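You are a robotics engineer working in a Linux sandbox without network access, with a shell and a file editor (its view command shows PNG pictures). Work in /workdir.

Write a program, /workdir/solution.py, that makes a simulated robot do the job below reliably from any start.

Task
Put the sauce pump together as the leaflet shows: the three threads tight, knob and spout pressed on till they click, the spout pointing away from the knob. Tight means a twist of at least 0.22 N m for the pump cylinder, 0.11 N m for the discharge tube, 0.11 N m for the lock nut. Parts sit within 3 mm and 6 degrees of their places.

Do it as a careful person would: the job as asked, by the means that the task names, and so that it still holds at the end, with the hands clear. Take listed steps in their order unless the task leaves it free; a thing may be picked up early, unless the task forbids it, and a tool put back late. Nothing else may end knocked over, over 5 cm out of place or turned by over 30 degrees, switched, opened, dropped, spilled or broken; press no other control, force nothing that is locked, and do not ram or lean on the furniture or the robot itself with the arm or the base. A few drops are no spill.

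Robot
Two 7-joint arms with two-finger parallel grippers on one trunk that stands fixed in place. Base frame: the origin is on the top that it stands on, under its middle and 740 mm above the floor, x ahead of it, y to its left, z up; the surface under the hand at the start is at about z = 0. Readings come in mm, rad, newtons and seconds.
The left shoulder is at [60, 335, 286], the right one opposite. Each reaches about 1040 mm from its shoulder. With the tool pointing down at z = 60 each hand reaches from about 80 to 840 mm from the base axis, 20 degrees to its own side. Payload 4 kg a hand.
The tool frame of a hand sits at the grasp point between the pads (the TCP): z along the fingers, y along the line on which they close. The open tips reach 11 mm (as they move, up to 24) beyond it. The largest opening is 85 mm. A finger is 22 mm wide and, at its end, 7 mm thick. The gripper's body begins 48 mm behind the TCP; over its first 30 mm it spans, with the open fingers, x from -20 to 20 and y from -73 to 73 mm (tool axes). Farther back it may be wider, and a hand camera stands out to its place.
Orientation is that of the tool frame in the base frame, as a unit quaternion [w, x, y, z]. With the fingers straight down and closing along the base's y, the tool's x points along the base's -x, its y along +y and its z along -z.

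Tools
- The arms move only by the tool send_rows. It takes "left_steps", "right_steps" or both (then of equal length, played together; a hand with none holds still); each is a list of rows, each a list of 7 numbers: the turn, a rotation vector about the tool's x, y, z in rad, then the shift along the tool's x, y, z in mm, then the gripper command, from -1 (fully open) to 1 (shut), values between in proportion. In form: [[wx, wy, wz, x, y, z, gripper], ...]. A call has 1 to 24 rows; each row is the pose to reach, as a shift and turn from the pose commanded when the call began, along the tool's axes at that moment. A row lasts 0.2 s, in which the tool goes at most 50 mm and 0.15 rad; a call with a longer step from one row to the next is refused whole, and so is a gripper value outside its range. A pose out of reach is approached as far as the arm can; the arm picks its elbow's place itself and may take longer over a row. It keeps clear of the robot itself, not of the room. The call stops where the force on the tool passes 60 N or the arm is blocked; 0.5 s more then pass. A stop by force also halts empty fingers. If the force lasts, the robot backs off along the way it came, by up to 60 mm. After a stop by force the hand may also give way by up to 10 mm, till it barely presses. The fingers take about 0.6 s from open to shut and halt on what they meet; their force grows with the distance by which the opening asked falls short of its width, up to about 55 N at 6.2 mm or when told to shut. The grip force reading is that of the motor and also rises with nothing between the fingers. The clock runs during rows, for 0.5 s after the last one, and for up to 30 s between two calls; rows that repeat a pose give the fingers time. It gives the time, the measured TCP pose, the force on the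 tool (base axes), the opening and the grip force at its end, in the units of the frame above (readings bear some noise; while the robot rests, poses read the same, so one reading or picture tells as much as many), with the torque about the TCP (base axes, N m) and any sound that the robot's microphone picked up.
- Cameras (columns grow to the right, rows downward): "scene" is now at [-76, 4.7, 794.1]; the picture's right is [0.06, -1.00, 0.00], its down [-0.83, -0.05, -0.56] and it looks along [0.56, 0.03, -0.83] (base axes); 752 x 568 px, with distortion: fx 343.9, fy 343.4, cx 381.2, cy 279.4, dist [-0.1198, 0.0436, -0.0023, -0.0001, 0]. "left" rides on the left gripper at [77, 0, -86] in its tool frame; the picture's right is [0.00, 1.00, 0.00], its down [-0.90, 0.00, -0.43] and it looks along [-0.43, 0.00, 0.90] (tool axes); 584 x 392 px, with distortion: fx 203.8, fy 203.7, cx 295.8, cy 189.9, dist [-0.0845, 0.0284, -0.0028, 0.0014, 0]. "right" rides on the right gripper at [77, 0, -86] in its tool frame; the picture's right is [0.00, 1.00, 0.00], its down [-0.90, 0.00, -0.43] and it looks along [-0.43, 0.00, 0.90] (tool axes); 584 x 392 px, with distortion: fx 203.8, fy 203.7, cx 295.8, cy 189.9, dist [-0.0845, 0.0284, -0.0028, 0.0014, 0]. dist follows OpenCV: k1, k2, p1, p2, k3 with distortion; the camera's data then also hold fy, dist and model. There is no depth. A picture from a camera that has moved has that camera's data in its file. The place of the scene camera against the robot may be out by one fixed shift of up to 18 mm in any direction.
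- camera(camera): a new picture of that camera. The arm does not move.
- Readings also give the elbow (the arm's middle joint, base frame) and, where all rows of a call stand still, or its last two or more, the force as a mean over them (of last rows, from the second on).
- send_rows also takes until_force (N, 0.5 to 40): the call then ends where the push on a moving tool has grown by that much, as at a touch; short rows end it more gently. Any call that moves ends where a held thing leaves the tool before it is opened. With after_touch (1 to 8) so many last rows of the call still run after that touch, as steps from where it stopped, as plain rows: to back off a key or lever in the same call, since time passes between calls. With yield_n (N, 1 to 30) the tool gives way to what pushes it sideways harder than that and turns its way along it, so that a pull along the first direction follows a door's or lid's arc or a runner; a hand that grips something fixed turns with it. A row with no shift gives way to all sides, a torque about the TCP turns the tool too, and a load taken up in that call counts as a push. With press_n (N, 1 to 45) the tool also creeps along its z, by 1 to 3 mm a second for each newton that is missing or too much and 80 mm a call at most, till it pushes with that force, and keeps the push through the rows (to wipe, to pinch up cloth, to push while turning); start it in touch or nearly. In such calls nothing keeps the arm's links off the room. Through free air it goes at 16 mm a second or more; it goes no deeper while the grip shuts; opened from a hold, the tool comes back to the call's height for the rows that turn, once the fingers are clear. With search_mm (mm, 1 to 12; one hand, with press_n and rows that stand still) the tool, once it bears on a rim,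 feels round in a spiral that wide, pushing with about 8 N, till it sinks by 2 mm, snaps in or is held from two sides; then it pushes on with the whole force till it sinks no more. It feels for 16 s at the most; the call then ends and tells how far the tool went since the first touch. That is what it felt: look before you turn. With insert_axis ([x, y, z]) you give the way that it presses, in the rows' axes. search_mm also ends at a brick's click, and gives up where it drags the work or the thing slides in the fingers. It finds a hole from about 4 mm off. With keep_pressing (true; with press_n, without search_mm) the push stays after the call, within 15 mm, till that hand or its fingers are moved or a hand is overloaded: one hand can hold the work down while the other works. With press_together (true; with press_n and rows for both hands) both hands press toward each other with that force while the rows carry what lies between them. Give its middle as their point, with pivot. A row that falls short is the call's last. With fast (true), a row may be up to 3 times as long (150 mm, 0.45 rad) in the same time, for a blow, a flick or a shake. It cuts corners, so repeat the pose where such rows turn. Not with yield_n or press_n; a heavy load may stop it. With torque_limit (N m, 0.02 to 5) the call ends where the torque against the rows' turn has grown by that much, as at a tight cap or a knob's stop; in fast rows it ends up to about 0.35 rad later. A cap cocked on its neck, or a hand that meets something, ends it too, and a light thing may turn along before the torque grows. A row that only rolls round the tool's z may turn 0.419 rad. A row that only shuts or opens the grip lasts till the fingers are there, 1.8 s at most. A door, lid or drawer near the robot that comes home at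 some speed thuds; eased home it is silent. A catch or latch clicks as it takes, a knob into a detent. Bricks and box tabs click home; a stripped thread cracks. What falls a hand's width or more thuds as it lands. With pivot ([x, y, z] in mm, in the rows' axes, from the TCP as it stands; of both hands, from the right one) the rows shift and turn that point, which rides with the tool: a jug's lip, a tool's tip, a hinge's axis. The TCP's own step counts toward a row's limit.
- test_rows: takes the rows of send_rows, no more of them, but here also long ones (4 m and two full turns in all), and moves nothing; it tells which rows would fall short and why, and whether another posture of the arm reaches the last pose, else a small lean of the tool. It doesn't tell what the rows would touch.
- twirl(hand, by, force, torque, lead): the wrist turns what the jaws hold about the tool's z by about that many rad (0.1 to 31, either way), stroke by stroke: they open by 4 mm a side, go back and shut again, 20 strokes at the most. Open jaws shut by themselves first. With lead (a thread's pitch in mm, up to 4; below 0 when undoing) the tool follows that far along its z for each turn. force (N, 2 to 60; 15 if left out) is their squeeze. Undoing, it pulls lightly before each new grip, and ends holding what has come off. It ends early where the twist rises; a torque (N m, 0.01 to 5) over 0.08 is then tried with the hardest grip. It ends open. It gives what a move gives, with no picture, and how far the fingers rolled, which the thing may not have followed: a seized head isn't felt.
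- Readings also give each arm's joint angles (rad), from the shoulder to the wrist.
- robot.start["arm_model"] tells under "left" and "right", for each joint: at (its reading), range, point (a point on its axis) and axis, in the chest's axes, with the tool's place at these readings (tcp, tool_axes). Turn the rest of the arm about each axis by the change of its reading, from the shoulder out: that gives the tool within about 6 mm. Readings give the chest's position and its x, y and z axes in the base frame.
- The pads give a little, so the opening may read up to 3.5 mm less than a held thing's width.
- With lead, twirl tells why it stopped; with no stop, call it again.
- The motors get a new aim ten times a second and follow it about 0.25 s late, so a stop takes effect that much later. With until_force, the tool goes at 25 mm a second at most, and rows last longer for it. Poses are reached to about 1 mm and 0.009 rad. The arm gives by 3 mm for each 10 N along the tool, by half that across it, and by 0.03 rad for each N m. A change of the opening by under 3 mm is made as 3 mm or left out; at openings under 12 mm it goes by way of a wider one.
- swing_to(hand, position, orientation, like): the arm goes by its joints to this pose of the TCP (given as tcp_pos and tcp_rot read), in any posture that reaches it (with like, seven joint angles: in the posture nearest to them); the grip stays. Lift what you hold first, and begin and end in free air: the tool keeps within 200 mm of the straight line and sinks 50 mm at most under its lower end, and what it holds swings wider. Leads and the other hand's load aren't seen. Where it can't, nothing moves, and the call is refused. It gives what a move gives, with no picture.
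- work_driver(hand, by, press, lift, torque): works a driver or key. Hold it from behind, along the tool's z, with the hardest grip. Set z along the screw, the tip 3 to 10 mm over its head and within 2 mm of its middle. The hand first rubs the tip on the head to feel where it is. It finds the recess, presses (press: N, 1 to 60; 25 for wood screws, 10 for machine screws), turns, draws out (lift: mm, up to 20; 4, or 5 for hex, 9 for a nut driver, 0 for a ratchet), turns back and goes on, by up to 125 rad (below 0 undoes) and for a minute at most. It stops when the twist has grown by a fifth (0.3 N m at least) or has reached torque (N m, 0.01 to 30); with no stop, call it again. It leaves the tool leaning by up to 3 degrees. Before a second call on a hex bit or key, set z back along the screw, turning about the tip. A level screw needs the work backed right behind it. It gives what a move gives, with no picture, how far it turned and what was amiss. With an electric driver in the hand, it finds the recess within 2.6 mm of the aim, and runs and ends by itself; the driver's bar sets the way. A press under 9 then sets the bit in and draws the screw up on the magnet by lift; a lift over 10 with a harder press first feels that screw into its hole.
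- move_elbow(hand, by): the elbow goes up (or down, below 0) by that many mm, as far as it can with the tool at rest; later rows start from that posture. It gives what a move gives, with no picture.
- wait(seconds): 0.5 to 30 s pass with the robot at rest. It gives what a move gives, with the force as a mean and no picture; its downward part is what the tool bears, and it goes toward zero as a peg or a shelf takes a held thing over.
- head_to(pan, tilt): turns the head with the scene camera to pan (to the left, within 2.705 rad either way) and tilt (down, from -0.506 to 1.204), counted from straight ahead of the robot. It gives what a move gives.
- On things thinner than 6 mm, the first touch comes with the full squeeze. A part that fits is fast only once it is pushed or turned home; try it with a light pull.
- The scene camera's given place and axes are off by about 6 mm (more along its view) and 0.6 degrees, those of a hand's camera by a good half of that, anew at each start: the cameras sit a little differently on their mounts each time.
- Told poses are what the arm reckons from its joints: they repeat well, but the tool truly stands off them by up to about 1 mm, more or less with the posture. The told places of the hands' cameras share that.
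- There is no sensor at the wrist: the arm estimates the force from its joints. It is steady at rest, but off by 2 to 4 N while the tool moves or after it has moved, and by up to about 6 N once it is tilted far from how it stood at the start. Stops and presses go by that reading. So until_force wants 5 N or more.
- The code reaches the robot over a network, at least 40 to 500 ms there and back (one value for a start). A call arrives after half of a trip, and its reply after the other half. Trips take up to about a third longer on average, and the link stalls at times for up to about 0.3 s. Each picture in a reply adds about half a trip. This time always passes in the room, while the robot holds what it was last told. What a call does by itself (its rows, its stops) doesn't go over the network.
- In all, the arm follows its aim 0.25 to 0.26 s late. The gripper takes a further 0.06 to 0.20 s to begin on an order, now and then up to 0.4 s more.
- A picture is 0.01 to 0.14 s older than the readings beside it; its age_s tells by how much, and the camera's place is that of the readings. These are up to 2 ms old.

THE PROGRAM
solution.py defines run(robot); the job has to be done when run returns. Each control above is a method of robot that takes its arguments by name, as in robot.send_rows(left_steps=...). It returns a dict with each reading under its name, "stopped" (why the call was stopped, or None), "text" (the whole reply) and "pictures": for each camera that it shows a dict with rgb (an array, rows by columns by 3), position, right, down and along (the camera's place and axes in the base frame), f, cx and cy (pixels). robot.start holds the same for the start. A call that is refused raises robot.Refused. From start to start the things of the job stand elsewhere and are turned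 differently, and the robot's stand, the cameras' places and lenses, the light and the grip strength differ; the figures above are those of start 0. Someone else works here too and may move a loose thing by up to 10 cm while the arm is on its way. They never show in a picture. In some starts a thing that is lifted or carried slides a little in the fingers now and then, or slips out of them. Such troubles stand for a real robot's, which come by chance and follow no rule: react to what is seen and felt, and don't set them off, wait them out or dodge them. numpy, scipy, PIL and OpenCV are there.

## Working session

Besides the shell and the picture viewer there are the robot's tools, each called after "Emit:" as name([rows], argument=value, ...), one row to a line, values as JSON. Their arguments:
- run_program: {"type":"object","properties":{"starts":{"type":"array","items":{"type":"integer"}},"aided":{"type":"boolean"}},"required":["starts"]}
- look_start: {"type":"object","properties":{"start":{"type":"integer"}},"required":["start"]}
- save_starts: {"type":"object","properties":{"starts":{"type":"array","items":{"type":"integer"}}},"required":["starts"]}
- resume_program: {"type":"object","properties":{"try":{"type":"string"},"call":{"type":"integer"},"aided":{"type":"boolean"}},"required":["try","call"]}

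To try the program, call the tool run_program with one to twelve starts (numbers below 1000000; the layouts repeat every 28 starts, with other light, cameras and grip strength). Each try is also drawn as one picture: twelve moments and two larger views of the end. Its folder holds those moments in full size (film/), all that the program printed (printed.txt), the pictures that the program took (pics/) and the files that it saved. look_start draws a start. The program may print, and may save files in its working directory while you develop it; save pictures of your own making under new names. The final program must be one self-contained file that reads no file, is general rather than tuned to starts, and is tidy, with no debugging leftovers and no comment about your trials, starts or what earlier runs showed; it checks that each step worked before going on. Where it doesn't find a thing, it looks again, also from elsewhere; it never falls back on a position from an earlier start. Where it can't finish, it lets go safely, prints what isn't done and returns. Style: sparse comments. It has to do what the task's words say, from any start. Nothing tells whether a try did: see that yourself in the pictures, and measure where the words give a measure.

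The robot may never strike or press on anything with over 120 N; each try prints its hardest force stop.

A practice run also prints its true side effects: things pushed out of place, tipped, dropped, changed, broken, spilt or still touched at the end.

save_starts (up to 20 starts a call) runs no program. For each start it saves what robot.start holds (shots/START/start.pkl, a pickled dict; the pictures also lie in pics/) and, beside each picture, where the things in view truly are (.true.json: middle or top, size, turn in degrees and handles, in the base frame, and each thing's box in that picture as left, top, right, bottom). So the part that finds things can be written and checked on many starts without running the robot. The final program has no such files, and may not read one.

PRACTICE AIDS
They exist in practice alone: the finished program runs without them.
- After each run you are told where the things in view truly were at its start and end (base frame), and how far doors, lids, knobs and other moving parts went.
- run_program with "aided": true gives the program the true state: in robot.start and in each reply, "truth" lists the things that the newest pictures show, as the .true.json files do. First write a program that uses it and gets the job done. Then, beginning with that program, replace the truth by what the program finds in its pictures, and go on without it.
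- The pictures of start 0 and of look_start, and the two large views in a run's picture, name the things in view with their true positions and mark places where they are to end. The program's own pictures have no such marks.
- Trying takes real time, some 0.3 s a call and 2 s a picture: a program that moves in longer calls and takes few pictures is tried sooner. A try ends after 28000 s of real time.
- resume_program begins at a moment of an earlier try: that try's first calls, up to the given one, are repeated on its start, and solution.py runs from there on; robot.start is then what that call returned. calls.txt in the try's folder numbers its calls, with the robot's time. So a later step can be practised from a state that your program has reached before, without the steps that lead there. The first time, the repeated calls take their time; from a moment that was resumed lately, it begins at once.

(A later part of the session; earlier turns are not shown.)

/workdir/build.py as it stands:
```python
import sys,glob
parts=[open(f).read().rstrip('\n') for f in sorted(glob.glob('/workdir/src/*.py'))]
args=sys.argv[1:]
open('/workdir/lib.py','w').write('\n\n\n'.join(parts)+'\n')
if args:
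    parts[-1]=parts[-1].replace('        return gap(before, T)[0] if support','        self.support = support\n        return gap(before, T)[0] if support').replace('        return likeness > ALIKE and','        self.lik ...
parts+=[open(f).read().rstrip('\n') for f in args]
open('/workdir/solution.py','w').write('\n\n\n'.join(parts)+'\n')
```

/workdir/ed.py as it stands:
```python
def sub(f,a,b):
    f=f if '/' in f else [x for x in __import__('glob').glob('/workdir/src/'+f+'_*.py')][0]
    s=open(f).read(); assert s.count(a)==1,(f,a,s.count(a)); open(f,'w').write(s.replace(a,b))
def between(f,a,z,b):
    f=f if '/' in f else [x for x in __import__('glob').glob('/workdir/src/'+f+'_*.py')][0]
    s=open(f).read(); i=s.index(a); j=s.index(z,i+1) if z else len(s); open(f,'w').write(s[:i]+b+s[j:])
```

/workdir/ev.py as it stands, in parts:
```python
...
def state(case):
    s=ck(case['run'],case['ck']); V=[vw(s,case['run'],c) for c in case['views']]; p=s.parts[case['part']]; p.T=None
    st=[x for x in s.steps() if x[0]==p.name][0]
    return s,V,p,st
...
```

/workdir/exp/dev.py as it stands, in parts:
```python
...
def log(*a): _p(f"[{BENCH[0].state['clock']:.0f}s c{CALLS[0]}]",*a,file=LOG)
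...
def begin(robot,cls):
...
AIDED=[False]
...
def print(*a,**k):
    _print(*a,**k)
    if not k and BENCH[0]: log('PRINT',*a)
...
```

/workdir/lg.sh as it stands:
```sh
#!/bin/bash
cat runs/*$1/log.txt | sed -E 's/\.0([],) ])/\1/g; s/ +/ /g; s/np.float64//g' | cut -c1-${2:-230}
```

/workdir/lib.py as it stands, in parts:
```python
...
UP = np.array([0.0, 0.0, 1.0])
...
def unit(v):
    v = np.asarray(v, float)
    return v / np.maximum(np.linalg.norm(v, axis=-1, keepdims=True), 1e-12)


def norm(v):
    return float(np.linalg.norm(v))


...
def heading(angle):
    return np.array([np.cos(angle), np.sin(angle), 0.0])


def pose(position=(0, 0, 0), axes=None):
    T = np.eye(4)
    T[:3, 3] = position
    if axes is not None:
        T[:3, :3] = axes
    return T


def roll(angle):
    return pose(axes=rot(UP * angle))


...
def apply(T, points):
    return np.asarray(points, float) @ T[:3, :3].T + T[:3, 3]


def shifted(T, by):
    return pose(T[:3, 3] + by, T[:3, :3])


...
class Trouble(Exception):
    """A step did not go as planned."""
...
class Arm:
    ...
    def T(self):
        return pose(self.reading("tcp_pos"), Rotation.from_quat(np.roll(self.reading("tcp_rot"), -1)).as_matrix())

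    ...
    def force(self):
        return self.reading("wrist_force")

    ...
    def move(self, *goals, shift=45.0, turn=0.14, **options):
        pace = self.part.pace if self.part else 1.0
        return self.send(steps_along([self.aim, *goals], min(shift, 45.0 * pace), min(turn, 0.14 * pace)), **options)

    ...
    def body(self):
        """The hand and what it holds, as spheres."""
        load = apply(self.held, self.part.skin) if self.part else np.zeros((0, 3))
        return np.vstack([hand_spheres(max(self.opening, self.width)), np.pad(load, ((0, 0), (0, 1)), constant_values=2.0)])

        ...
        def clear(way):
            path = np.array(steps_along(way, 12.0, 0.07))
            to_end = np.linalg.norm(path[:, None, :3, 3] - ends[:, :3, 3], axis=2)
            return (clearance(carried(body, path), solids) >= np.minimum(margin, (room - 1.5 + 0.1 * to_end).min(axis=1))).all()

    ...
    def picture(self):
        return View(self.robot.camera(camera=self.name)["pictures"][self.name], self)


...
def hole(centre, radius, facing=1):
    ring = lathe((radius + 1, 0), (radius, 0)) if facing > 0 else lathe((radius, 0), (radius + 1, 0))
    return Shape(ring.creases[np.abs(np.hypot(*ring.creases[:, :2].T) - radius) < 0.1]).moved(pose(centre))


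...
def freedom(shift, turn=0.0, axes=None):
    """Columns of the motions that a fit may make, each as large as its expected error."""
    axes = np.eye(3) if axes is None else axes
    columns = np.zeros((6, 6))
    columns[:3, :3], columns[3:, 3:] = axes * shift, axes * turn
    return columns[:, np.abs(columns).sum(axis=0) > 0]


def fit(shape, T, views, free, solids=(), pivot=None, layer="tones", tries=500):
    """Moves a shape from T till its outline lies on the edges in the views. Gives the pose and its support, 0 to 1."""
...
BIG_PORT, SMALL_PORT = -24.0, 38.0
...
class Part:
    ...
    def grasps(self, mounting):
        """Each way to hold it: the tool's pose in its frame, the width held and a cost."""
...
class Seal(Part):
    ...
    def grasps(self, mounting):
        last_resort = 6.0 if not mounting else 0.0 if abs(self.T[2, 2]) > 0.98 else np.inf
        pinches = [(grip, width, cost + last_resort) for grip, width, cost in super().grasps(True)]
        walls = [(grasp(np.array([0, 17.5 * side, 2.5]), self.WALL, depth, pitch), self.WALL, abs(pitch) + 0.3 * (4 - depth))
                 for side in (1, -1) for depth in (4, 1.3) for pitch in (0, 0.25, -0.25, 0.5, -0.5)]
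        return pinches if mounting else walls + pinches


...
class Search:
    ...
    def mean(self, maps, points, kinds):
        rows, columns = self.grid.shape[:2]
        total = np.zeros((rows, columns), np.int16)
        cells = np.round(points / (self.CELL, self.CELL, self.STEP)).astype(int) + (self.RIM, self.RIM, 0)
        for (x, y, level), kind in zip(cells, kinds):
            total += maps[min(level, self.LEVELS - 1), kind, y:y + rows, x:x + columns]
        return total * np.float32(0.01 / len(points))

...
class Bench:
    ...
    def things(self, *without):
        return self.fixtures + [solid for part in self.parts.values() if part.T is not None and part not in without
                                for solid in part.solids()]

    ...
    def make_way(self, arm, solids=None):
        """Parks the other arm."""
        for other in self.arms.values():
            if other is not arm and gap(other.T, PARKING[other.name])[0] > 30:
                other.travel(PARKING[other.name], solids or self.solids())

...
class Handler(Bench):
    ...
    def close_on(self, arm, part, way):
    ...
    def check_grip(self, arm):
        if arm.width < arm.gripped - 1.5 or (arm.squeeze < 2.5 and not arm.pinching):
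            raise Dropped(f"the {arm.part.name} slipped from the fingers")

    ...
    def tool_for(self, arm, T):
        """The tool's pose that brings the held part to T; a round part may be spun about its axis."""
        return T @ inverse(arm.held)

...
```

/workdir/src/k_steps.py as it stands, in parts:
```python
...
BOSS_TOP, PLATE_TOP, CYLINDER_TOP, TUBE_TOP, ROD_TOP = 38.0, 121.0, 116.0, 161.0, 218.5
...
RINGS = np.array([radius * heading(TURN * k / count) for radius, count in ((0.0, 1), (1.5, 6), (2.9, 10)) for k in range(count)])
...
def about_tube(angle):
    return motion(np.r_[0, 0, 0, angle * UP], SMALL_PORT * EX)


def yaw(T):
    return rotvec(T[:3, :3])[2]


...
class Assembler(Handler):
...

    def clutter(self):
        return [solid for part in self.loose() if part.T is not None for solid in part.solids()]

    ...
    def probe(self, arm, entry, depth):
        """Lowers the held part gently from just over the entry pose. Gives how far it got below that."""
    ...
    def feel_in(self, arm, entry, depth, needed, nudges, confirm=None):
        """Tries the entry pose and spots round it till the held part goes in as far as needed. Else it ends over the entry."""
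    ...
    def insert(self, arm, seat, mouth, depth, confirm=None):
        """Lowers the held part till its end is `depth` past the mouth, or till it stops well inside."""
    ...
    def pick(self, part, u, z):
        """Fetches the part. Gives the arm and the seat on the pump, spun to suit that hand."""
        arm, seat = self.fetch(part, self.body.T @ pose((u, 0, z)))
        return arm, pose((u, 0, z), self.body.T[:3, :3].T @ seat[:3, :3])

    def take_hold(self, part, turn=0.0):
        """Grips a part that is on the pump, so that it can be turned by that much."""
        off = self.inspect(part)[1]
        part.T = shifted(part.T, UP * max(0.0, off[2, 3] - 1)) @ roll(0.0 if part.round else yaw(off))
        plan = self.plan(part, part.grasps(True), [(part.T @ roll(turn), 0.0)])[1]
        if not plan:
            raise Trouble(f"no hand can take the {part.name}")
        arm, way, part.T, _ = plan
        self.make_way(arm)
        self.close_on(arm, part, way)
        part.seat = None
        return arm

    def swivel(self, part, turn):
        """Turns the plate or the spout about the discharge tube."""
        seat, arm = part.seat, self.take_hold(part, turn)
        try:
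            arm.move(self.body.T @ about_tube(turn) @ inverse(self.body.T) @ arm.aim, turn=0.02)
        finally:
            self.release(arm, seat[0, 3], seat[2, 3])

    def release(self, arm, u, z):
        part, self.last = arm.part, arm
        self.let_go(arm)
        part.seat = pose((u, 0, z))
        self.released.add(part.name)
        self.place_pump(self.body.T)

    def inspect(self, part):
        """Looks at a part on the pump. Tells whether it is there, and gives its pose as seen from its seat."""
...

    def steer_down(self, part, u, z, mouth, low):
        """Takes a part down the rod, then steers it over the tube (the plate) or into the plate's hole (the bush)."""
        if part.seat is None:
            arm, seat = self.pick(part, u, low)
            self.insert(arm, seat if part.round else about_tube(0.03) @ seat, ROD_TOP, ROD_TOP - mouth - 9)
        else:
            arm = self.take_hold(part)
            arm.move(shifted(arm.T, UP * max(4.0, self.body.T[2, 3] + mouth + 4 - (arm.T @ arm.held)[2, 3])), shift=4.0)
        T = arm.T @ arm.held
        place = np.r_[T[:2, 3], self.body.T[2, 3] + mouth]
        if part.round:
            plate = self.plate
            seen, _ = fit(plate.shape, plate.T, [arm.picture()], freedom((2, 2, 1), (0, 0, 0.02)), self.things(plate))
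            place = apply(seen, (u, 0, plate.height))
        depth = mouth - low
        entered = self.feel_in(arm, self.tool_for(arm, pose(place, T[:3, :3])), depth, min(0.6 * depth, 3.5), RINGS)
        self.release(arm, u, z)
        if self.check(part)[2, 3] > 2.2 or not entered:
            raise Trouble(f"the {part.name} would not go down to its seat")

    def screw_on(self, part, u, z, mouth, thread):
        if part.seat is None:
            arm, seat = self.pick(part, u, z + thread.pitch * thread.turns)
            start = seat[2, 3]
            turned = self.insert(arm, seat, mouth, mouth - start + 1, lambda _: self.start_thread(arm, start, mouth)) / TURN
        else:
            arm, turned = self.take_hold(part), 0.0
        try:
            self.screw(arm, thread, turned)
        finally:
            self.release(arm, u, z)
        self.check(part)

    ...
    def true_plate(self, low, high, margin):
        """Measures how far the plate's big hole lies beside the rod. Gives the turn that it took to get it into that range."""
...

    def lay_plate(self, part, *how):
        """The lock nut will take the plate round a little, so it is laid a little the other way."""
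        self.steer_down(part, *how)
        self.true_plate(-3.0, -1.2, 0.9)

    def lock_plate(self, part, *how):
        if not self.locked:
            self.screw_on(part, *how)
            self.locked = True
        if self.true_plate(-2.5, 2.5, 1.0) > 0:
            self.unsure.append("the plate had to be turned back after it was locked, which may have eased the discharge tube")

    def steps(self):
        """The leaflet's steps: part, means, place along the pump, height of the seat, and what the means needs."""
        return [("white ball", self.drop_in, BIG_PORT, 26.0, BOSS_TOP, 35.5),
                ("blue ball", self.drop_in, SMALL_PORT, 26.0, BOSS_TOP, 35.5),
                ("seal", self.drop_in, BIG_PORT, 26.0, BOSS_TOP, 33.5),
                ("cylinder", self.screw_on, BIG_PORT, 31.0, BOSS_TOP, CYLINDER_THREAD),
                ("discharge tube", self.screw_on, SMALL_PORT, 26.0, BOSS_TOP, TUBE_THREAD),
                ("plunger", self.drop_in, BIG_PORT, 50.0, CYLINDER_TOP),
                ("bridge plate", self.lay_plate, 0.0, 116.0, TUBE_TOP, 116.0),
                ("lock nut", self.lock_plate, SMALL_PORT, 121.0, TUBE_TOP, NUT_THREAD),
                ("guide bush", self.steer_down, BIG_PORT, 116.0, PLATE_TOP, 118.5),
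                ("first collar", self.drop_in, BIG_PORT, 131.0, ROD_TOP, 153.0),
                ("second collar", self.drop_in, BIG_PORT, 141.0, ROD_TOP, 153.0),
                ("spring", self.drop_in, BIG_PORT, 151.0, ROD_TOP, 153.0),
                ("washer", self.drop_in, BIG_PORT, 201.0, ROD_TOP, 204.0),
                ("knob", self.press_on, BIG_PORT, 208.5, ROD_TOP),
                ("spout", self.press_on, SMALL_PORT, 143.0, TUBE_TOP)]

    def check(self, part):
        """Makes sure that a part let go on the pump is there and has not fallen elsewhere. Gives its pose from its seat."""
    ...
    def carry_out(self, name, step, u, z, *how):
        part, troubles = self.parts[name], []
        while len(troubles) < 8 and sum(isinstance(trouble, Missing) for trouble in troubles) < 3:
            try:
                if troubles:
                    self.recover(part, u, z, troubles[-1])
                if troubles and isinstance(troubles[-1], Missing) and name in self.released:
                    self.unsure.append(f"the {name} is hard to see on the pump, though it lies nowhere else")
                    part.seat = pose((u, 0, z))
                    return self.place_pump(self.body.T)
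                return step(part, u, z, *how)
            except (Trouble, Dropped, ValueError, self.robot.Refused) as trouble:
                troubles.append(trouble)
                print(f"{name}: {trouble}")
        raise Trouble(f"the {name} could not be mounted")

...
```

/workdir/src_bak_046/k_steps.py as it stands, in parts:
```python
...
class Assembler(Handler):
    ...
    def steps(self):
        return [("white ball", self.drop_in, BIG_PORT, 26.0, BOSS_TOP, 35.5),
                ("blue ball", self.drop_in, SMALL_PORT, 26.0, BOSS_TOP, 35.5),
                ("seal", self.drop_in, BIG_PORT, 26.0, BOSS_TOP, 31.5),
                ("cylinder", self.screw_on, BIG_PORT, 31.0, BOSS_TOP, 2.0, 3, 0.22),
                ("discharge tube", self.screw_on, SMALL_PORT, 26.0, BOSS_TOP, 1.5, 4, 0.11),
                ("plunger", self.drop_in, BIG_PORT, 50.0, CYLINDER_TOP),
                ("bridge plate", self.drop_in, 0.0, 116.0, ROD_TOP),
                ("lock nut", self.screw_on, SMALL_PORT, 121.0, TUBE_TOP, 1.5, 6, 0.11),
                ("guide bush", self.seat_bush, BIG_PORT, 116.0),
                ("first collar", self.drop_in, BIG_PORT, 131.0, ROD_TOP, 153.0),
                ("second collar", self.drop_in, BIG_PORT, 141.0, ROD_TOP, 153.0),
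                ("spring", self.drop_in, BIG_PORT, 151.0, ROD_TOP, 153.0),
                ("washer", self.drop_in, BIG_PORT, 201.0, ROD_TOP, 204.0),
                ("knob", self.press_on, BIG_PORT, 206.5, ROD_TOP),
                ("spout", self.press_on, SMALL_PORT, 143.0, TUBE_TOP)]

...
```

```bash
cd /workdir; cat src/i_bench.py; sed -n 268,280p src/j_handling.py
```

```text
TABLE = Solid(pose((500, 0, -50)), (2000, 2000, 50))
POSTS = [Solid(pose((60, y, 150)), (60, 190)) for y in (-335, 335)] + [Solid(pose((-60, 0, 400)), (70, 50, 450))]
TOOL_DOWN = axes_from(-UP, -EX)
PARKING = {"left": pose((300, 450, 350), TOOL_DOWN), "right": pose((420, -520, 380), TOOL_DOWN)}
SURVEY = {"right": [(-330, 60, 305, 0.0), (-340, -80, 305, -0.8), (-200, -100, 305, -1.6), (-130, 70, 305, -0.8)],
          "left": [(60, 40, 400, 3.1), (230, 70, 305, 3.1), (230, -120, 305, 2.3), (30, -150, 305, 1.6),
                   (40, 70, 305, 1.6), (-130, 0, 305, 2.3)]}
BOARD_TURNS = (np.eye(4), pose((*2 * BOARD_MIDDLE, 0), rot(UP * np.pi)))
ALIKE = 0.55


class Bench:
    """The robot, and what it knows of the things before it."""

    def __init__(self, robot):
        self.robot, self.state, self.heard = robot, robot.start, []
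        self.arms = {name: Arm(self, name) for name in HANDS}
        self.parts = {part.name: part for part in kit()}
        self.body, self.plate = self.parts["body"], self.parts["bridge plate"]
        self.body.seat = np.eye(4)
        self.board, self.last, self.fixtures, self.mistaken, self.failures = None, None, [], [], {}
        self.handled, self.moved, self.released = set(), set(), set()
        self.doubted, self.unsure, self.locked = [], [], False

    def surfaces(self):
        return [TABLE, BOARD.solids[0].moved(self.board)]

    def things(self, *without):
        return self.fixtures + [solid for part in self.parts.values() if part.T is not None and part not in without
                                for solid in part.solids()]

    def solids(self, *without):
        return self.surfaces() + self.things(*without)

    def loose(self):
        held = [arm.part for arm in self.arms.values()]
        return [part for part in self.parts.values() if part.seat is None and part not in held]

    def make_way(self, arm, solids=None):
        """Parks the other arm."""
        for other in self.arms.values():
            if other is not arm and gap(other.T, PARKING[other.name])[0] > 30:
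                other.travel(PARKING[other.name], solids or self.solids())

    def unknown_room(self):
        """Where things may be, as long as they haven't been seen."""
        return [TABLE, *POSTS, Solid(self.board @ pose((0, -40, 90)), (420, 200, 85)),
                Solid(self.board @ pose((0, 330, 135)), (380, 115, 135))]

    def view_from_above(self, arm, place, roll, solids):
        """A picture from a place over the board, or from as near to it as the arm gets."""
        eye, down = apply(self.board, place), rot(UP * roll) @ -self.board[:3, 1]
        inward = unit((arm.kin.points[1] - eye) * (1, 1, 0))
        poses = np.array([arm.camera_pose(eye + back * inward, eye + back * inward - UP + 0.2 * d, d)
                          for back in range(0, 181, 30) for d in (rot(UP * turn) @ down for turn in (0, 0.8, -0.8))])
        costs = arm.effort(poses, solids) + 0.2 * np.arange(len(poses))
        costs[clearance(carried(arm.body(), poses), solids) < 8] = np.inf
        for k in [k for k in np.argsort(costs) if np.isfinite(costs[k])][:3]:
            try:
                arm.travel(poses[k], solids)
                return [arm.picture()]
            except Trouble:
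                continue
        return []

    def survey(self, solids, aside=0.0):
        views = []
        for name, places in SURVEY.items():
            arm = self.arms[name]
            self.make_way(arm, solids)
            arm.grip(FULLY_OPEN)
            for u, v, z, roll in places:
                views += self.view_from_above(arm, (u + aside, v + aside, z), roll, solids)
        return views

    def overview(self):
        """A picture of the scene camera that shows the board, and the board's rough pose in it."""
        for tilt in (None, 1.15, 0.8):
            if tilt:
                self.robot.head_to(pan=0.0, tilt=tilt)
            view = View(self.robot.camera(camera="scene")["pictures"]["scene"])
            if (board := find_board([view])) is not None:
                return view, board
        raise Trouble("the board is not to be seen")

    def survey_board(self, scenery):
        """Measures the board's pose with the hands' cameras, and how these sit on the hands. Gives their views."""
        views = []
        for aside in (0.0, -30.0, -60.0):
            views += self.survey(self.unknown_room(), aside)
            guesses = [T @ turn for T in (find_board(views), self.board) if T is not None for turn in BOARD_TURNS]
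            fits = [fit(scenery, T, views, freedom((12, 12, 0), (0, 0, 0.02))) for T in guesses]
            board, support = max(fits, key=lambda f: f[1])
            if support > 0.16:
                board, support = adjust(scenery, board, views, 8.0)
            if support > 0.3:
                self.board = board
                return views
        raise Trouble("the board does not look as it should")

    def get_bearings(self):
        """Finds the board, the leaflet and the parts."""
        for arm in self.arms.values():
            arm.move(shifted(arm.T, UP * max(1.0, 360 - arm.T[2, 3])))
        for arm in self.arms.values():
            arm.travel(PARKING[arm.name], [Solid(pose((500, 0, 0)), (2000, 2000, 280))])
        overview, rough = self.overview()
        self.board = rough
        homed = [part for part in self.parts.values() if part.home is not None]
        scenery = sum((part.shape.moved(part.home) for part in homed), BOARD + BODY)
        views = self.survey_board(scenery)
        overview.error = min((self.board @ inverse(rough @ turn) for turn in BOARD_TURNS), key=lambda T: norm(rotvec(T[:3, :3])))
        leaflet, support = find_leaflet(overview, self.board, views)
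        stand = LEAFLET.solids + [Solid(pose((0, 40, 80)), (170, 55, 80))]
        self.body.T = self.board
        self.fixtures = POSTS + [
            Solid(self.board @ pose((u, v, top / 2)), (radius, top / 2)) for u, v, radius, top in PEGS] + (
            [s.moved(leaflet, 0.5) for s in stand] if support > 0.2 else self.unknown_room()[-1:])
        self.search(views, (-540, -290), (480, 250))
        for arm in reversed(self.arms.values()):
            self.make_way(arm)
            views += self.study(arm, self.over_body(arm), self.board[:3, 3] + 30 * UP)
        self.board, _ = adjust(scenery, self.board, views, 3.0, self.things(self.body, *homed)[len(self.fixtures):])
        self.body.T = self.board

    def over_body(self, arm):
        poses = np.array([self.board @ pose(UP * z, rot(UP * turn) @ TOOL_DOWN)
                          for z in (100, 150, 220) for turn in np.arange(0, 6.2, np.pi / 4)])
        costs = arm.effort(poses, self.solids()) + poses[:, 2, 3] / 50
        costs[clearance(carried(arm.body(), poses), self.solids()) < 15] = np.inf
        return poses[np.argmin(costs)]

    def search(self, views, low, high):
        """Looks for all missing parts within a rectangle on the board's axes. Gives the finds that stayed doubtful."""
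        if not views:
            return []
        for part in self.loose():
            if part.T is None and part.home is not None:
                T, likeness = settle_on(part, self.board @ part.home, views, POSTS, 1.0, self.board)
                part.T = T if likeness > ALIKE else None
        missing = [part for part in self.loose() if part.T is None]
        known, doubts = self.things(), []
        maps = Search(views, self.board, known, low, high)
        guesses = [(part, T) for part in missing for T in maps.proposals(part, 4)]
        guesses += [(part, T) for part in missing if part.name in self.handled and part.size < 28
                    for spots in self.ledges() for T in perches(part, spots, views, known)]
        finds = [(*settle_on(part, T, views, known, 3.5, self.board), part) for part, T in guesses]
        for *found, part in sorted(finds, key=lambda f: -f[1]):
            centre = apply(found[0], part.middle)
            if part.T is not None or found[1] < 0.24 or any(p is part and norm(c - centre) < 8 for p, c in self.mistaken):
                continue
            if found[1] < 0.6 and part.size < 25 and not self.occupied(part, found[0]):
                found = try_rests(part, found, views, known, self.board)
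            T, likeness = polish(part, found, views, known, 8, self.board) if found[1] < 0.9 else found
            if not self.occupied(part, T):
                if likeness > ALIKE:
                    part.T = T
                elif not any(p is part and norm(c - centre) < 40 for p, c in doubts):
                    doubts.append((part, centre))
        return doubts

    def ledges(self):
        """Spots on the flat tops of the body and the plate, where a dropped part may lie."""
        return [apply(part.T, [(u, v, top) for u in range(-57, 58, 3) for v in range(-27, 28, 3)])
                for part, top in ((self.body, BODY_TOP), (self.plate, self.plate.height)) if part.T is not None]

    def occupied(self, part, T):
        """Whether no loose part can be there: inside another one, or on the axis of one of the pump's ports."""
        u, v, _ = apply(inverse(self.body.T) @ T, part.middle)
        if min(np.hypot(u - port, v) for port in (BIG_PORT, SMALL_PORT)) < 9:
            return True
        points = apply(T, thinned(skin([Solid(s.T, 0.5 * s.half) for s in part.shape.solids]), 60))
        inside = [solid.distance(points) < 1 for solid in self.things(part)]
        return np.any(inside, axis=0).mean() > 0.15

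    def search_around(self, views, point, reach=150):
        middle = apply(inverse(self.board), point)[:2]
        self.search(views, middle - reach, middle + reach)

    def views_around(self, point, height):
        arm = min(self.arms.values(), key=lambda a: norm(a.kin.points[1] - point))
        self.make_way(arm)
        arm.grip(FULLY_OPEN)
        u, v, _ = apply(inverse(self.board), point)
        return [view for du, dv in ((-70, 0), (70, 0), (0, -70))
                for view in self.view_from_above(arm, (u + du, min(v, 90) + dv, height), SURVEY[arm.name][1][3], self.solids())]

    def look_around(self, point, height):
        self.search_around(self.views_around(point, height), point, 0.8 * height)

    def locate(self, part, near=None):
        """Makes sure that the part's place is known, looking again, closer and from elsewhere if need be."""
        if part.T is None and near is not None:
            self.look_around(near, 310)
        for aside in (0.0, -50.0):
            if part.T is None:
                views = self.survey(self.solids(), aside)
                self.recheck(views)
                doubts = self.search(views, (-620, -330), (560, 330))
                self.mistaken = []
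                for centre in [c for p, c in doubts if p is part][:2]:
                    if part.T is None:
                        self.look_around(centre, 210 + 0.6 * max(p.height for p in self.loose() if p.T is None))
        if part.T is None:
            raise Missing(f"the {part.name} is not to be found")

    def recheck(self, views, *without):
        """Forgets the places of loose parts that are plainly no longer there. Gives those places."""
        gone = []
        for part in self.loose():
            if part.T is not None and part not in without:
                others, points = self.things(part), apply(part.T, part.core)
                clear = [v for v in views if norm(v.eye - part.centre) < 380 and v.sees(points, others, 25).mean() > 0.8]
                if clear and settle_on(part, part.T, clear, others, 2.0, self.board)[1] < 0.4:
                    gone.append(part.centre)
                    part.T = None
        return gone

    def study(self, arm, T, point, onward=(), aside=0 * EX):
        """Two pictures of a point: one with the tool turned about it, never from straight above, and one from near T."""
        solids, views = self.solids(), []
        overhead = not arm.part and unit((T @ arm.mount)[:3, 3] - point)[2] > 0.96
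        slanted = motion(np.r_[0, 0, 0, np.cross(T[:3, 2], -UP) * overhead], point) @ T
        for start, turns, beyond in ((slanted, (1.57, -1.57, 1.1, -1.1, 0.6, -0.6), ()), (T, (0.0,), onward)):
            choices = [(turn, lift, share) for turn in turns for lift in (0, 25, 60, 110) for share in (1, 0)]
            poses = np.array([motion(np.r_[0, 0, lift, 0, 0, turn], point) @ start @ pose(aside * share)
                              for turn, lift, share in choices])
            costs = arm.effort(poses, solids) + [1.2 * abs(abs(turn) - 1.57) + lift / 50 - share for turn, lift, share in choices]
            room = clearance(carried(arm.body(), poses), solids)
            costs += np.where(room > min(8.0, room.max() - 1), 0, np.inf)
            eyes = (poses @ arm.mount)[:, :3, 3]
            costs += [3 * any(s.hides(point[None], eye, 0)[0] and s.distance(point) > 1 for s in solids) for eye in eyes]
            best = [k for k in np.argsort(costs) if np.isfinite(costs[k])]
            for k, insist in [(k, False) for k in best[:3]] + [(k, True) for k in best[:len(turns) == 1]]:
                try:
                    arm.travel(poses[k], solids, beyond, insist)
                except Trouble:
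                    continue
                views.append(arm.picture())
                break
        return views
            self.failures[key] = self.failures.get(key, 0) + 1
            taken = self.take(arm, part, way)
            self.failures[key] -= 1
            if taken and final:
                return arm, end
            if taken:
                self.put_down(arm, end)
        raise Trouble(f"the {part.name} could not be brought into the hand")

    def set_aside(self, arm):
        """Puts the held part down at a free spot, lying or standing as it is held."""
        part = arm.part
        now = (arm.T @ arm.held)[:3, :3]
```

```bash
cd /workdir; cat ed.py; cat > e1.py <<'EOF'
from ed import *
between('k','    def take_hold(self, part, turn=0.0):','    def swivel(self, part, turn):','''    def take_hold(self, part, turn=0.0):
        """Grips a part that is on the pump, so that it can be turned by that much."""
        off = self.inspect(part)[1]
        part.T = shifted(part.T, UP * max(0.0, off[2, 3] - 1)) @ roll(0.0 if part.round else yaw(off))
        return self.grip_on_pump(part, part.T @ roll(turn))

    def grip_on_pump(self, part, goal):
        plan = self.plan(part, part.grasps(True), [(goal, 0.0)])[1]
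        if not plan:
            raise Trouble(f"no hand can take the {part.name}")
        arm, way, part.T, _ = plan
        self.make_way(arm)
        self.close_on(arm, part, way)
        part.seat = None
        return arm

''')
between('k','    def steer_down(self, part, u, z, mouth, low):','    def screw_on(self, part, u, z, mouth, thread):','''    def slide_in(self, arm, entry):
        """Touches down beside the hole to learn its height, then tries the entry pose and slides round it in a spiral."""
        entry = shifted(entry, -UP * self.probe(arm, shifted(entry, 2.5 * unit(entry[:3, 1] * (1, 1, 0))), 4.0))
        arm.move(shifted(arm.T, 4 * UP), shift=4.0)
        if self.probe(arm, entry, 2.5) > 1.8:
            return True
        touch, height = arm.aim, arm.T[2, 3]
        for angle in 4.2 * np.sqrt(np.arange(1, 45)):
            arm.move(shifted(touch, 0.125 * angle * heading(angle) - 1.2 * UP), shift=0.6)
            if height - arm.T[2, 3] > 0.8:
                self.check_grip(arm)
                arm.move(shifted(arm.T, -2.5 * UP), shift=1.2, until_force=5.5)
                if height - arm.T[2, 3] > 2.0:
                    return True
                touch, height = shifted(touch, UP * (arm.T[2, 3] - height)), arm.T[2, 3]
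        arm.move(shifted(entry, 2 * UP))
        return False

    def seat_bush(self, part, u, z, mouth, low):
        """Takes the bush down the rod and steers it, and the rod with it, into the plate's hole."""
        if part.seat is None:
            arm, seat = self.pick(part, u, low)
            self.insert(arm, seat, ROD_TOP, ROD_TOP - mouth - 9)
        elif self.check(part)[2, 3] < 2.2:
            return
        else:
            part.T = shifted(part.T, UP * (mouth - z))
            arm = self.grip_on_pump(part, shifted(part.T, UP * (low - mouth)))
            arm.move(shifted(arm.T, 9 * UP), shift=4.0)
        plate = self.plate
        seen, _ = fit(plate.shape, plate.T, [arm.picture()], freedom((2, 2, 1), (0, 0, 0.02)), self.things(plate))
        entered = self.slide_in(arm, self.tool_for(arm, pose(apply(seen, (u, 0, plate.height)), (arm.T @ arm.held)[:3, :3])))
        self.release(arm, u, z)
        if self.check(part)[2, 3] > (3.0 if entered else 2.2):
            raise Trouble(f"the {part.name} would not go down to its seat")

''')
between('k','    def lay_plate(self, part, *how):','    def lock_plate(self, part, *how):','''    def lay_plate(self, part, u, z, mouth):
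        """Takes the plate down the rod and over the tube. The lock nut will turn it a little, so it is laid the other way."""
        if part.seat is None:
            arm, seat = self.pick(part, u, z)
            self.insert(arm, about_tube(0.03) @ seat, ROD_TOP, ROD_TOP - mouth - 9)
        else:
            arm = self.take_hold(part)
            arm.move(shifted(arm.T, UP * max(4.0, mouth + 4 - self.height_held(arm))), shift=4.0)
        entered = self.feel_in(arm, shifted(arm.T, UP * (mouth - self.height_held(arm))), mouth - z, 3.5, RINGS)
        self.release(arm, u, z)
        if self.check(part)[2, 3] > 2.2 or not entered:
            raise Trouble(f"the {part.name} would not go down to its seat")
        self.true_plate(-3.0, -1.2, 0.9)

''')
sub('k','''    def clutter(self):''','''    def height_held(self, arm):
        return (arm.T @ arm.held)[2, 3] - self.body.T[2, 3]

    def clutter(self):''')
sub('k','self.lay_plate, 0.0, 116.0, TUBE_TOP, 116.0)','self.lay_plate, 0.0, 116.0, TUBE_TOP)')
sub('k','self.steer_down, BIG_PORT','self.seat_bush, BIG_PORT')
sub('k','while len(troubles) < 8 and','while len(troubles) < 15 and')
EOF
python3 e1.py; grep -n "def take_hold\|def grip_on_pump\|def swivel\|def slide_in\|def seat_bush\|def screw_on\|def lay_plate\|def lock_plate" src/k_steps.py
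cat > exp/x8.py <<'EOF'
def run(robot):
    s,fresh=begin(robot,Assembler); P=s.parts; AIDED[0]=False
    part=P['guide bush']; u=BIG_PORT; mouth=PLATE_TOP; low=118.5
    try:
        arm, seat = s.pick(part, u, low)
        s.insert(arm, seat, ROD_TOP, ROD_TOP - mouth - 9)
        plate=s.plate
        def rel(): return (s.body.T[:3,:3].T@(arm.T[:3,3]-entry[:3,3])).round(1)
        def tru():
            L={t['name']:t for t in s.robot.camera(camera=arm.name).get('truth') or []}
            return [(n[-5:],L[n]['centre'],L[n]['yaw']) for n in ('guide bush','bridge plate','pump body') if n in L]
        Z=[]; mv0=Arm.move
        def mv1(arm,*g,**o):
            r=mv0(arm,*g,**o)
            if o.get('shift')==0.6: Z.append('%.1f,%.1f,%.1f/%.0f'%(*rel(),arm.force[2]))
            return r
        Arm.move=mv1
        for k in range(9):
            seen, _ = fit(plate.shape, plate.T, [arm.picture()], freedom((2, 2, 1), (0, 0, 0.02)), s.things(plate))
            place = apply(seen, (u, 0, plate.height)); entry=s.tool_for(arm,pose(place,(arm.T@arm.held)[:3,:3]))
            off=(0,1.5,0.8,2.0)[k%4]*heading(k*2.4); t0=s.state['clock']
            ok=s.slide_in(arm,shifted(entry,off))
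            log('TRIAL',k,off,ok,rel(),len(Z),'F',arm.force,'%.0fs'%(s.state['clock']-t0),tru(),'\n',*Z); Z.clear()
            arm.move(shifted(arm.T,UP*(entry[2,3]+9-arm.T[2,3])),shift=4.0)
    except Exception: log(traceback.format_exc()); print(traceback.format_exc()[-200:])
EOF
python3 build.py exp/dev.py exp/x8.py
```

```text
def sub(f,a,b):
    f=f if '/' in f else [x for x in __import__('glob').glob('/workdir/src/'+f+'_*.py')][0]
    s=open(f).read(); assert s.count(a)==1,(f,a,s.count(a)); open(f,'w').write(s.replace(a,b))
def between(f,a,z,b):
    f=f if '/' in f else [x for x in __import__('glob').glob('/workdir/src/'+f+'_*.py')][0]
    s=open(f).read(); i=s.index(a); j=s.index(z,i+1) if z else len(s); open(f,'w').write(s[:i]+b+s[j:])
303:    def take_hold(self, part, turn=0.0):
309:    def grip_on_pump(self, part, goal):
319:    def swivel(self, part, turn):
366:    def slide_in(self, arm, entry):
384:    def seat_bush(self, part, u, z, mouth, low):
402:    def screw_on(self, part, u, z, mouth, thread):
460:    def lay_plate(self, part, u, z, mouth):
474:    def lock_plate(self, part, *how):
```

Emit:
resume_program(try="063_start179", call=898)

```text
start 179: the program ran to its end; ended at 1835 s after 258 calls; force stops 0; side effects: sp bush is still touched; picture: runs/065_start179/film.png
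truly, at the start (base frame, mm): large valve ball middle [810.0, -97.0, 20.0], turned 72.0 degrees; small valve ball middle [460.0, -89.0, 19.0], turned 151.0 degrees; cylinder seal middle [671.0, -28.0, 23.0], turned 135.0 degrees; plunger middle [707.0, -200.0, 96.0], turned -23.0 degrees; bridge plate middle [455.0, 230.0, 24.0], turned 135.0 degrees; guide bush middle [562.0, -182.0, 20.0], turned 95.0 degrees; gauging collar middle [772.0, -108.0, 22.0], turned 135.0 degrees; gauging collar middle [726.0, -154.0, 22.0], turned 135.0 degrees; return spring middle [603.0, -131.0, 37.0], turned -29.0 degrees; spring washer middle [536.0, 106.0, 24.0], turned 135.0 degrees; pump cylinder middle [505.0, -118.0, 32.0], turned 112.0 degrees; discharge tube middle [414.0, 49.0, 25.0], turned -14.0 degrees; lock nut middle [350.0, 20.0, 18.0], turned -80.0 degrees; pump knob middle [645.0, 96.0, 28.0], turned 64.0 degrees; pump spout middle [238.0, 106.0, 15.0], turned 123.0 degrees; sauce pump leaflet middle [304.0, -224.0, 133.0], turned 126.0 degrees
truly, at the end (base frame, mm): large valve ball middle [507.0, 11.0, 34.0], turned 26.0 degrees; cylinder seal middle [519.0, -30.0, 28.0], turned 174.0 degrees; plunger middle [521.0, -31.0, 134.0], turned -6.0 degrees; bridge plate middle [506.0, -11.0, 119.0], turned 131.0 degrees; guide bush middle [522.0, -31.0, 139.0], turned 106.0 degrees; gauging collar middle [772.0, -108.0, 22.0], turned 135.0 degrees; gauging collar middle [726.0, -154.0, 22.0], turned 135.0 degrees; return spring middle [603.0, -131.0, 37.0], turned -29.0 degrees; spring washer middle [537.0, 106.0, 24.0], turned 135.0 degrees; pump cylinder middle [520.0, -30.0, 73.0], turned 50.0 degrees; discharge tube middle [480.0, 18.0, 94.0], turned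 -85.0 degrees; lock nut middle [480.0, 18.0, 127.0], turned -162.0 degrees; pump knob middle [646.0, 97.0, 28.0], turned 64.0 degrees; pump spout middle [238.0, 106.0, 15.0], turned 123.0 degrees; pump body middle [505.0, -12.0, 25.0], turned 130.0 degrees; pump drying board middle [537.0, 22.0, 13.0], turned 135.0 degrees
checkpoint (0.5828427124745574, '/workdir/runs/063_start179/ck_898.pkl')
```

```bash
cd /workdir; ./lg.sh 065_start179 1400 | tail -n +7
```

```text
[1608s c929] probe guide bush sunk 89.6/88.5 end [-24.1 -0.1 128.9] F [-0. -1. 1.] 
[1615s c936] probe guide bush sunk -0.1/4 end [-23.6 2.3 121.2] F [ 2. -2. 2.] 
[1621s c943] probe guide bush sunk 3.9/2.5 end [-24. -0.3 117.3] F [-1. -1. 2.] 
[1621s c944] TRIAL 0 [0. 0. 0.] True [ 0.3 0.1 -3.8] 0 F [-0.8 -1. 2.4] 13s [] 

[1627s c949] probe guide bush sunk -0.1/4 end [-22. 2.2 121.3] F [-0. -1. 1.] 
[1634s c956] probe guide bush sunk 0.4/2.5 end [-23. 0.3 120.9] F [ 0. -1. 1.] 
[1645s c967] TRIAL 1 [-1.11 1.01 0. ] True [ 1.1 -0.5 -3.7] 9 F [0.3 0.1 2.4] 22s [] 
 1.5,0.6,-0.4/3 1.5,0.6,-0.4/3 1.6,0.1,-0.4/3 2.1,0.1,-0.3/3 2.4,0.6,-0.3/3 2.1,1.6,-0.4/3 1.3,1.6,-0.3/4 0.9,1,-0.4/4 1.1,-0.6,-2.1/1
[1653s c975] probe guide bush sunk 0.2/4 end [-23.7 2.3 120.9] F [-0. -1. 2.] 
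[1660s c982] probe guide bush sunk 0.1/2.5 end [-24.8 -0.6 120.8] F [ 0. -1. 2.] 
[1672s c994] TRIAL 2 [ 0.07 -0.8 0. ] True [-0.3 -0. -3.7] 10 F [ 1. -1.1 2.4] 26s [] 
 -0.5,1.2,-0.3/4 -0.7,0.7,-0.2/5 -0.4,0.3,-0.2/4 -0.3,0.5,-0.2/4 -0.2,0.9,-0.3/4 -0.1,2.1,-0.3/4 -1,1.6,-0.5/5 -0.9,1.1,-0.5/5 -0.9,0.1,-0.2/4 -0.7,-0.4,-1.9/1
[1680s c1002] probe guide bush sunk 0.4/4 end [-23.2 -0.3 120.8] F [ 2. -3. 2.] 
[1687s c1009] probe guide bush sunk -0.3/2.5 end [-23.9 -3.1 121.1] F [ 2. -3. 2.] 
[1690s c1012] TRIAL 3 [1.22 1.59 0. ] True [ 1. -0.4 -4.1] 1 F [ 2.2 -3.6 2.9] 16s [] 
 1,-1,-1.8/2
[1698s c1020] probe guide bush sunk 0.4/4 end [-23.6 0.8 120.7] F [ 3. -3. 2.] 
[1705s c1027] probe guide bush sunk 3.2/2.5 end [-24.5 -0.8 117.5] F [ 2. -4. 3.] 
[1705s c1028] TRIAL 4 [-0. -0. 0.] True [-0.2 0.2 -3.6] 0 F [ 2.2 -3.5 2.9] 14s [] 

[1713s c1036] probe guide bush sunk 0.4/4 end [-24.7 0.8 120.8] F [ 0. -2. 1.] 
[1718s c1040] probe guide bush sunk 0.8/2.5 end [-24.7 -1.2 120. ] F [ 0. -2. 2.] 
[1744s c1066] TRIAL 5 [ 1.27 -0.8 0. ] True [-0.1 -1.2 -3.8] 24 F [ 1.8 -2.4 3. ] 38s [] 
 -0.7,-0.3,-1.2/3 -1.1,-0.4,-1.1/4 -1.1,-0.6,-1.1/4 -0.9,-0.5,-1.1/3 -0.9,-0,-1.1/4 -0.9,0.1,-1.1/3 -1.1,0.1,-1.1/4 -1.2,-0.1,-1.1/4 -1.3,-0.2,-1.1/4 -1.3,-0.6,-1.1/5 -1.2,-0.7,-1.1/4 -0.9,-0.7,-1.1/4 -0.7,-0.1,-1.1/3 -0.6,-0,-1.1/3 -0.7,0.2,-1.1/3 -0.7,1,-1.0/3 -1.3,0.3,-1.2/3 -1.8,0.2,-1.1/4 -2.1,-0.1,-1.0/4 -2.7,-1,-0.9/4 -2.4,-1.5,-0.9/4 -1.9,-2,-1.0/4 -1.3,-1.6,-1.1/3 1,-1,-3.0/1
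[1751s c1072] probe guide bush sunk 0.7/4 end [-23.5 1.1 120.3] F [-0. -2. 2.] 
[1758s c1079] probe guide bush sunk 3.0/2.5 end [-24.7 -1.7 117.3] F [ 1. -2. 4.] 
[1758s c1080] TRIAL 6 [-0.21 0.77 0. ] True [-0. -1. -3.7] 0 F [ 0.9 -2.2 3.5] 12s [] 

[1767s c1088] probe guide bush sunk 0.8/4 end [-24.7 3.7 120.4] F [-0. -1. 2.] 
[1774s c1095] probe guide bush sunk 0.0/2.5 end [-25.8 0.2 120.4] F [ 1. -0. 2.] 
[1820s c1141] TRIAL 7 [-0.92 -1.78 0. ] False [-0.7 2.6 0.6] 44 F [-0.1 0.3 1.4] 60s [] 
 -0.7,1.6,-0.8/4 -0.8,1.2,-0.8/4 -0.9,1.1,-0.8/4 -0.6,1,-0.8/4 -0.3,1.7,-0.8/4 -0.7,2.8,-0.8/4 -0.9,2.8,-0.9/4 -0.7,2.2,-0.9/5 -0.5,1.2,-1.0/4 -0.5,0.9,-1.0/4 -0.4,0.7,-0.9/4 -0.2,0.8,-0.9/4 0.2,1.8,-0.9/4 0.1,2.7,-0.8/4 -0.3,3,-0.9/4 -0.6,3.4,-0.8/4 -0.8,3.4,-0.8/5 -0.9,3,-0.8/5 -0.9,1.7,-0.9/5 -0.9,1,-1.0/5 -0.8,-0.1,-0.8/5 -0.7,-0.3,-0.8/5 -0.6,-0.4,-0.8/5 0,-0,-1.1/4 1.1,1.3,-0.8/4 1.2,1.9,-0.9/4 1.2,2.2,-0.9/4 0.9,2.6,-0.9/3 0.8,2.9,-0.9/3 -1,4,-1.0/4 -1.1,3.9,-1.0/4 -1.1,3.8,-1.0/5 -1.2,3.5,-0.9/5 -1.2,2.2,-0.7/5 -1.1,1.1,-1.0/5 -1.2,0.7,-1.0/5 -1.4,-0.4,-1.0/5 -1.2,-1.2,-0.8/5 -1.2,-1.1,-0.8/4 -0.1,-0.7,-1.0/4 0.1,-0.2,-0.9/4 1.1,1,-0.7/4 1,1.5,-0.8/4 0.8,2.8,-0.8/4
[1828s c1149] probe guide bush sunk 0.9/4 end [-23.6 0.7 120.4] F [ 0. -0. 2.] 
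[1833s c1154] probe guide bush sunk 2.9/2.5 end [-25. -1.6 117.4] F [ 0. -1. 4.] 
[1833s c1155] TRIAL 8 [0. 0. 0.] True [ 0. 0. -3.8] 0 F [ 0.5 -1. 3.9] 12s [] 
```

```bash
cd /workdir; cat > sim1.py <<'EOF'
import numpy as np
rng=np.random.default_rng(0)
def run(gain,step,pitch,N,d):
    k=pitch/(2*np.pi); a=np.sqrt(2*step/k*np.arange(1,N)); tg=np.c_[k*a*np.cos(a),k*a*np.sin(a)]
    T=np.zeros(2); aim=rng.uniform(-.4,.4,2); path=[T.copy()]; last=np.zeros(2)
    for p in tg:
        new=p if gain==0 else aim+gain*(p-T)
        for s in np.linspace(0,1,5)[1:]:
            c=aim+s*(new-aim); e=c-T
            T=T+np.sign(e)*np.maximum(np.abs(e)-d*rng.uniform(.8,1.2,2),0)+0.04*e
            path.append(T.copy())
        aim=new
    return np.array(path)
for gain,step,pitch,N in ((0,1.1,.785,45),(0,1.5,.785,70),(1,1.1,.785,40),(1,1.1,.6,50),(1,.8,.785,50),(1.3,1.1,.6,50),(.7,1.1,.6,50),(1,1.5,.5,45)):
    out=[]
    for d in (np.array([2.2,1.2]),np.array([.8,.5]),np.array([1.2,1.2])):
        S=[];M=[];R=[]
        for _ in range(20):
            P=run(gain,step,pitch,N,d); H=rng.normal(size=(400,2))*1.2
            hit=np.linalg.norm(H[:,None]-P[None],axis=2)<.5; S.append(hit.any(1).mean()); M.append(np.median(hit.argmax(1)[hit.any(1)])/4); R.append(np.linalg.norm(P,axis=1).max())
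        out.append('%.2f n%.0f r%.1f'%(np.mean(S),np.mean(M),np.mean(R)))
    print(gain,step,pitch,N,out)
EOF
python3 sim1.py
```

```text
0 1.1 0.785 45 ['0.85 n20 r2.8', '0.96 n12 r3.4', '0.93 n16 r3.2']
0 1.5 0.785 70 ['0.99 n19 r4.7', '1.00 n10 r5.0', '0.99 n14 r5.0']
1 1.1 0.785 40 ['0.65 n10 r4.5', '0.87 n8 r3.9', '0.72 n9 r4.1']
1 1.1 0.6 50 ['0.72 n12 r4.3', '0.92 n10 r3.8', '0.79 n11 r4.0']
1 0.8 0.785 50 ['0.74 n10 r3.9', '0.91 n9 r3.5', '0.81 n10 r3.8']
1.3 1.1 0.6 50 ['0.69 n10 r4.3', '0.93 n7 r3.8', '0.80 n9 r4.1']
0.7 1.1 0.6 50 ['0.78 n16 r4.3', '0.93 n13 r3.7', '0.85 n15 r4.0']
1 1.5 0.5 45 ['0.66 n14 r4.5', '0.93 n9 r3.8', '0.82 n12 r4.2']
```

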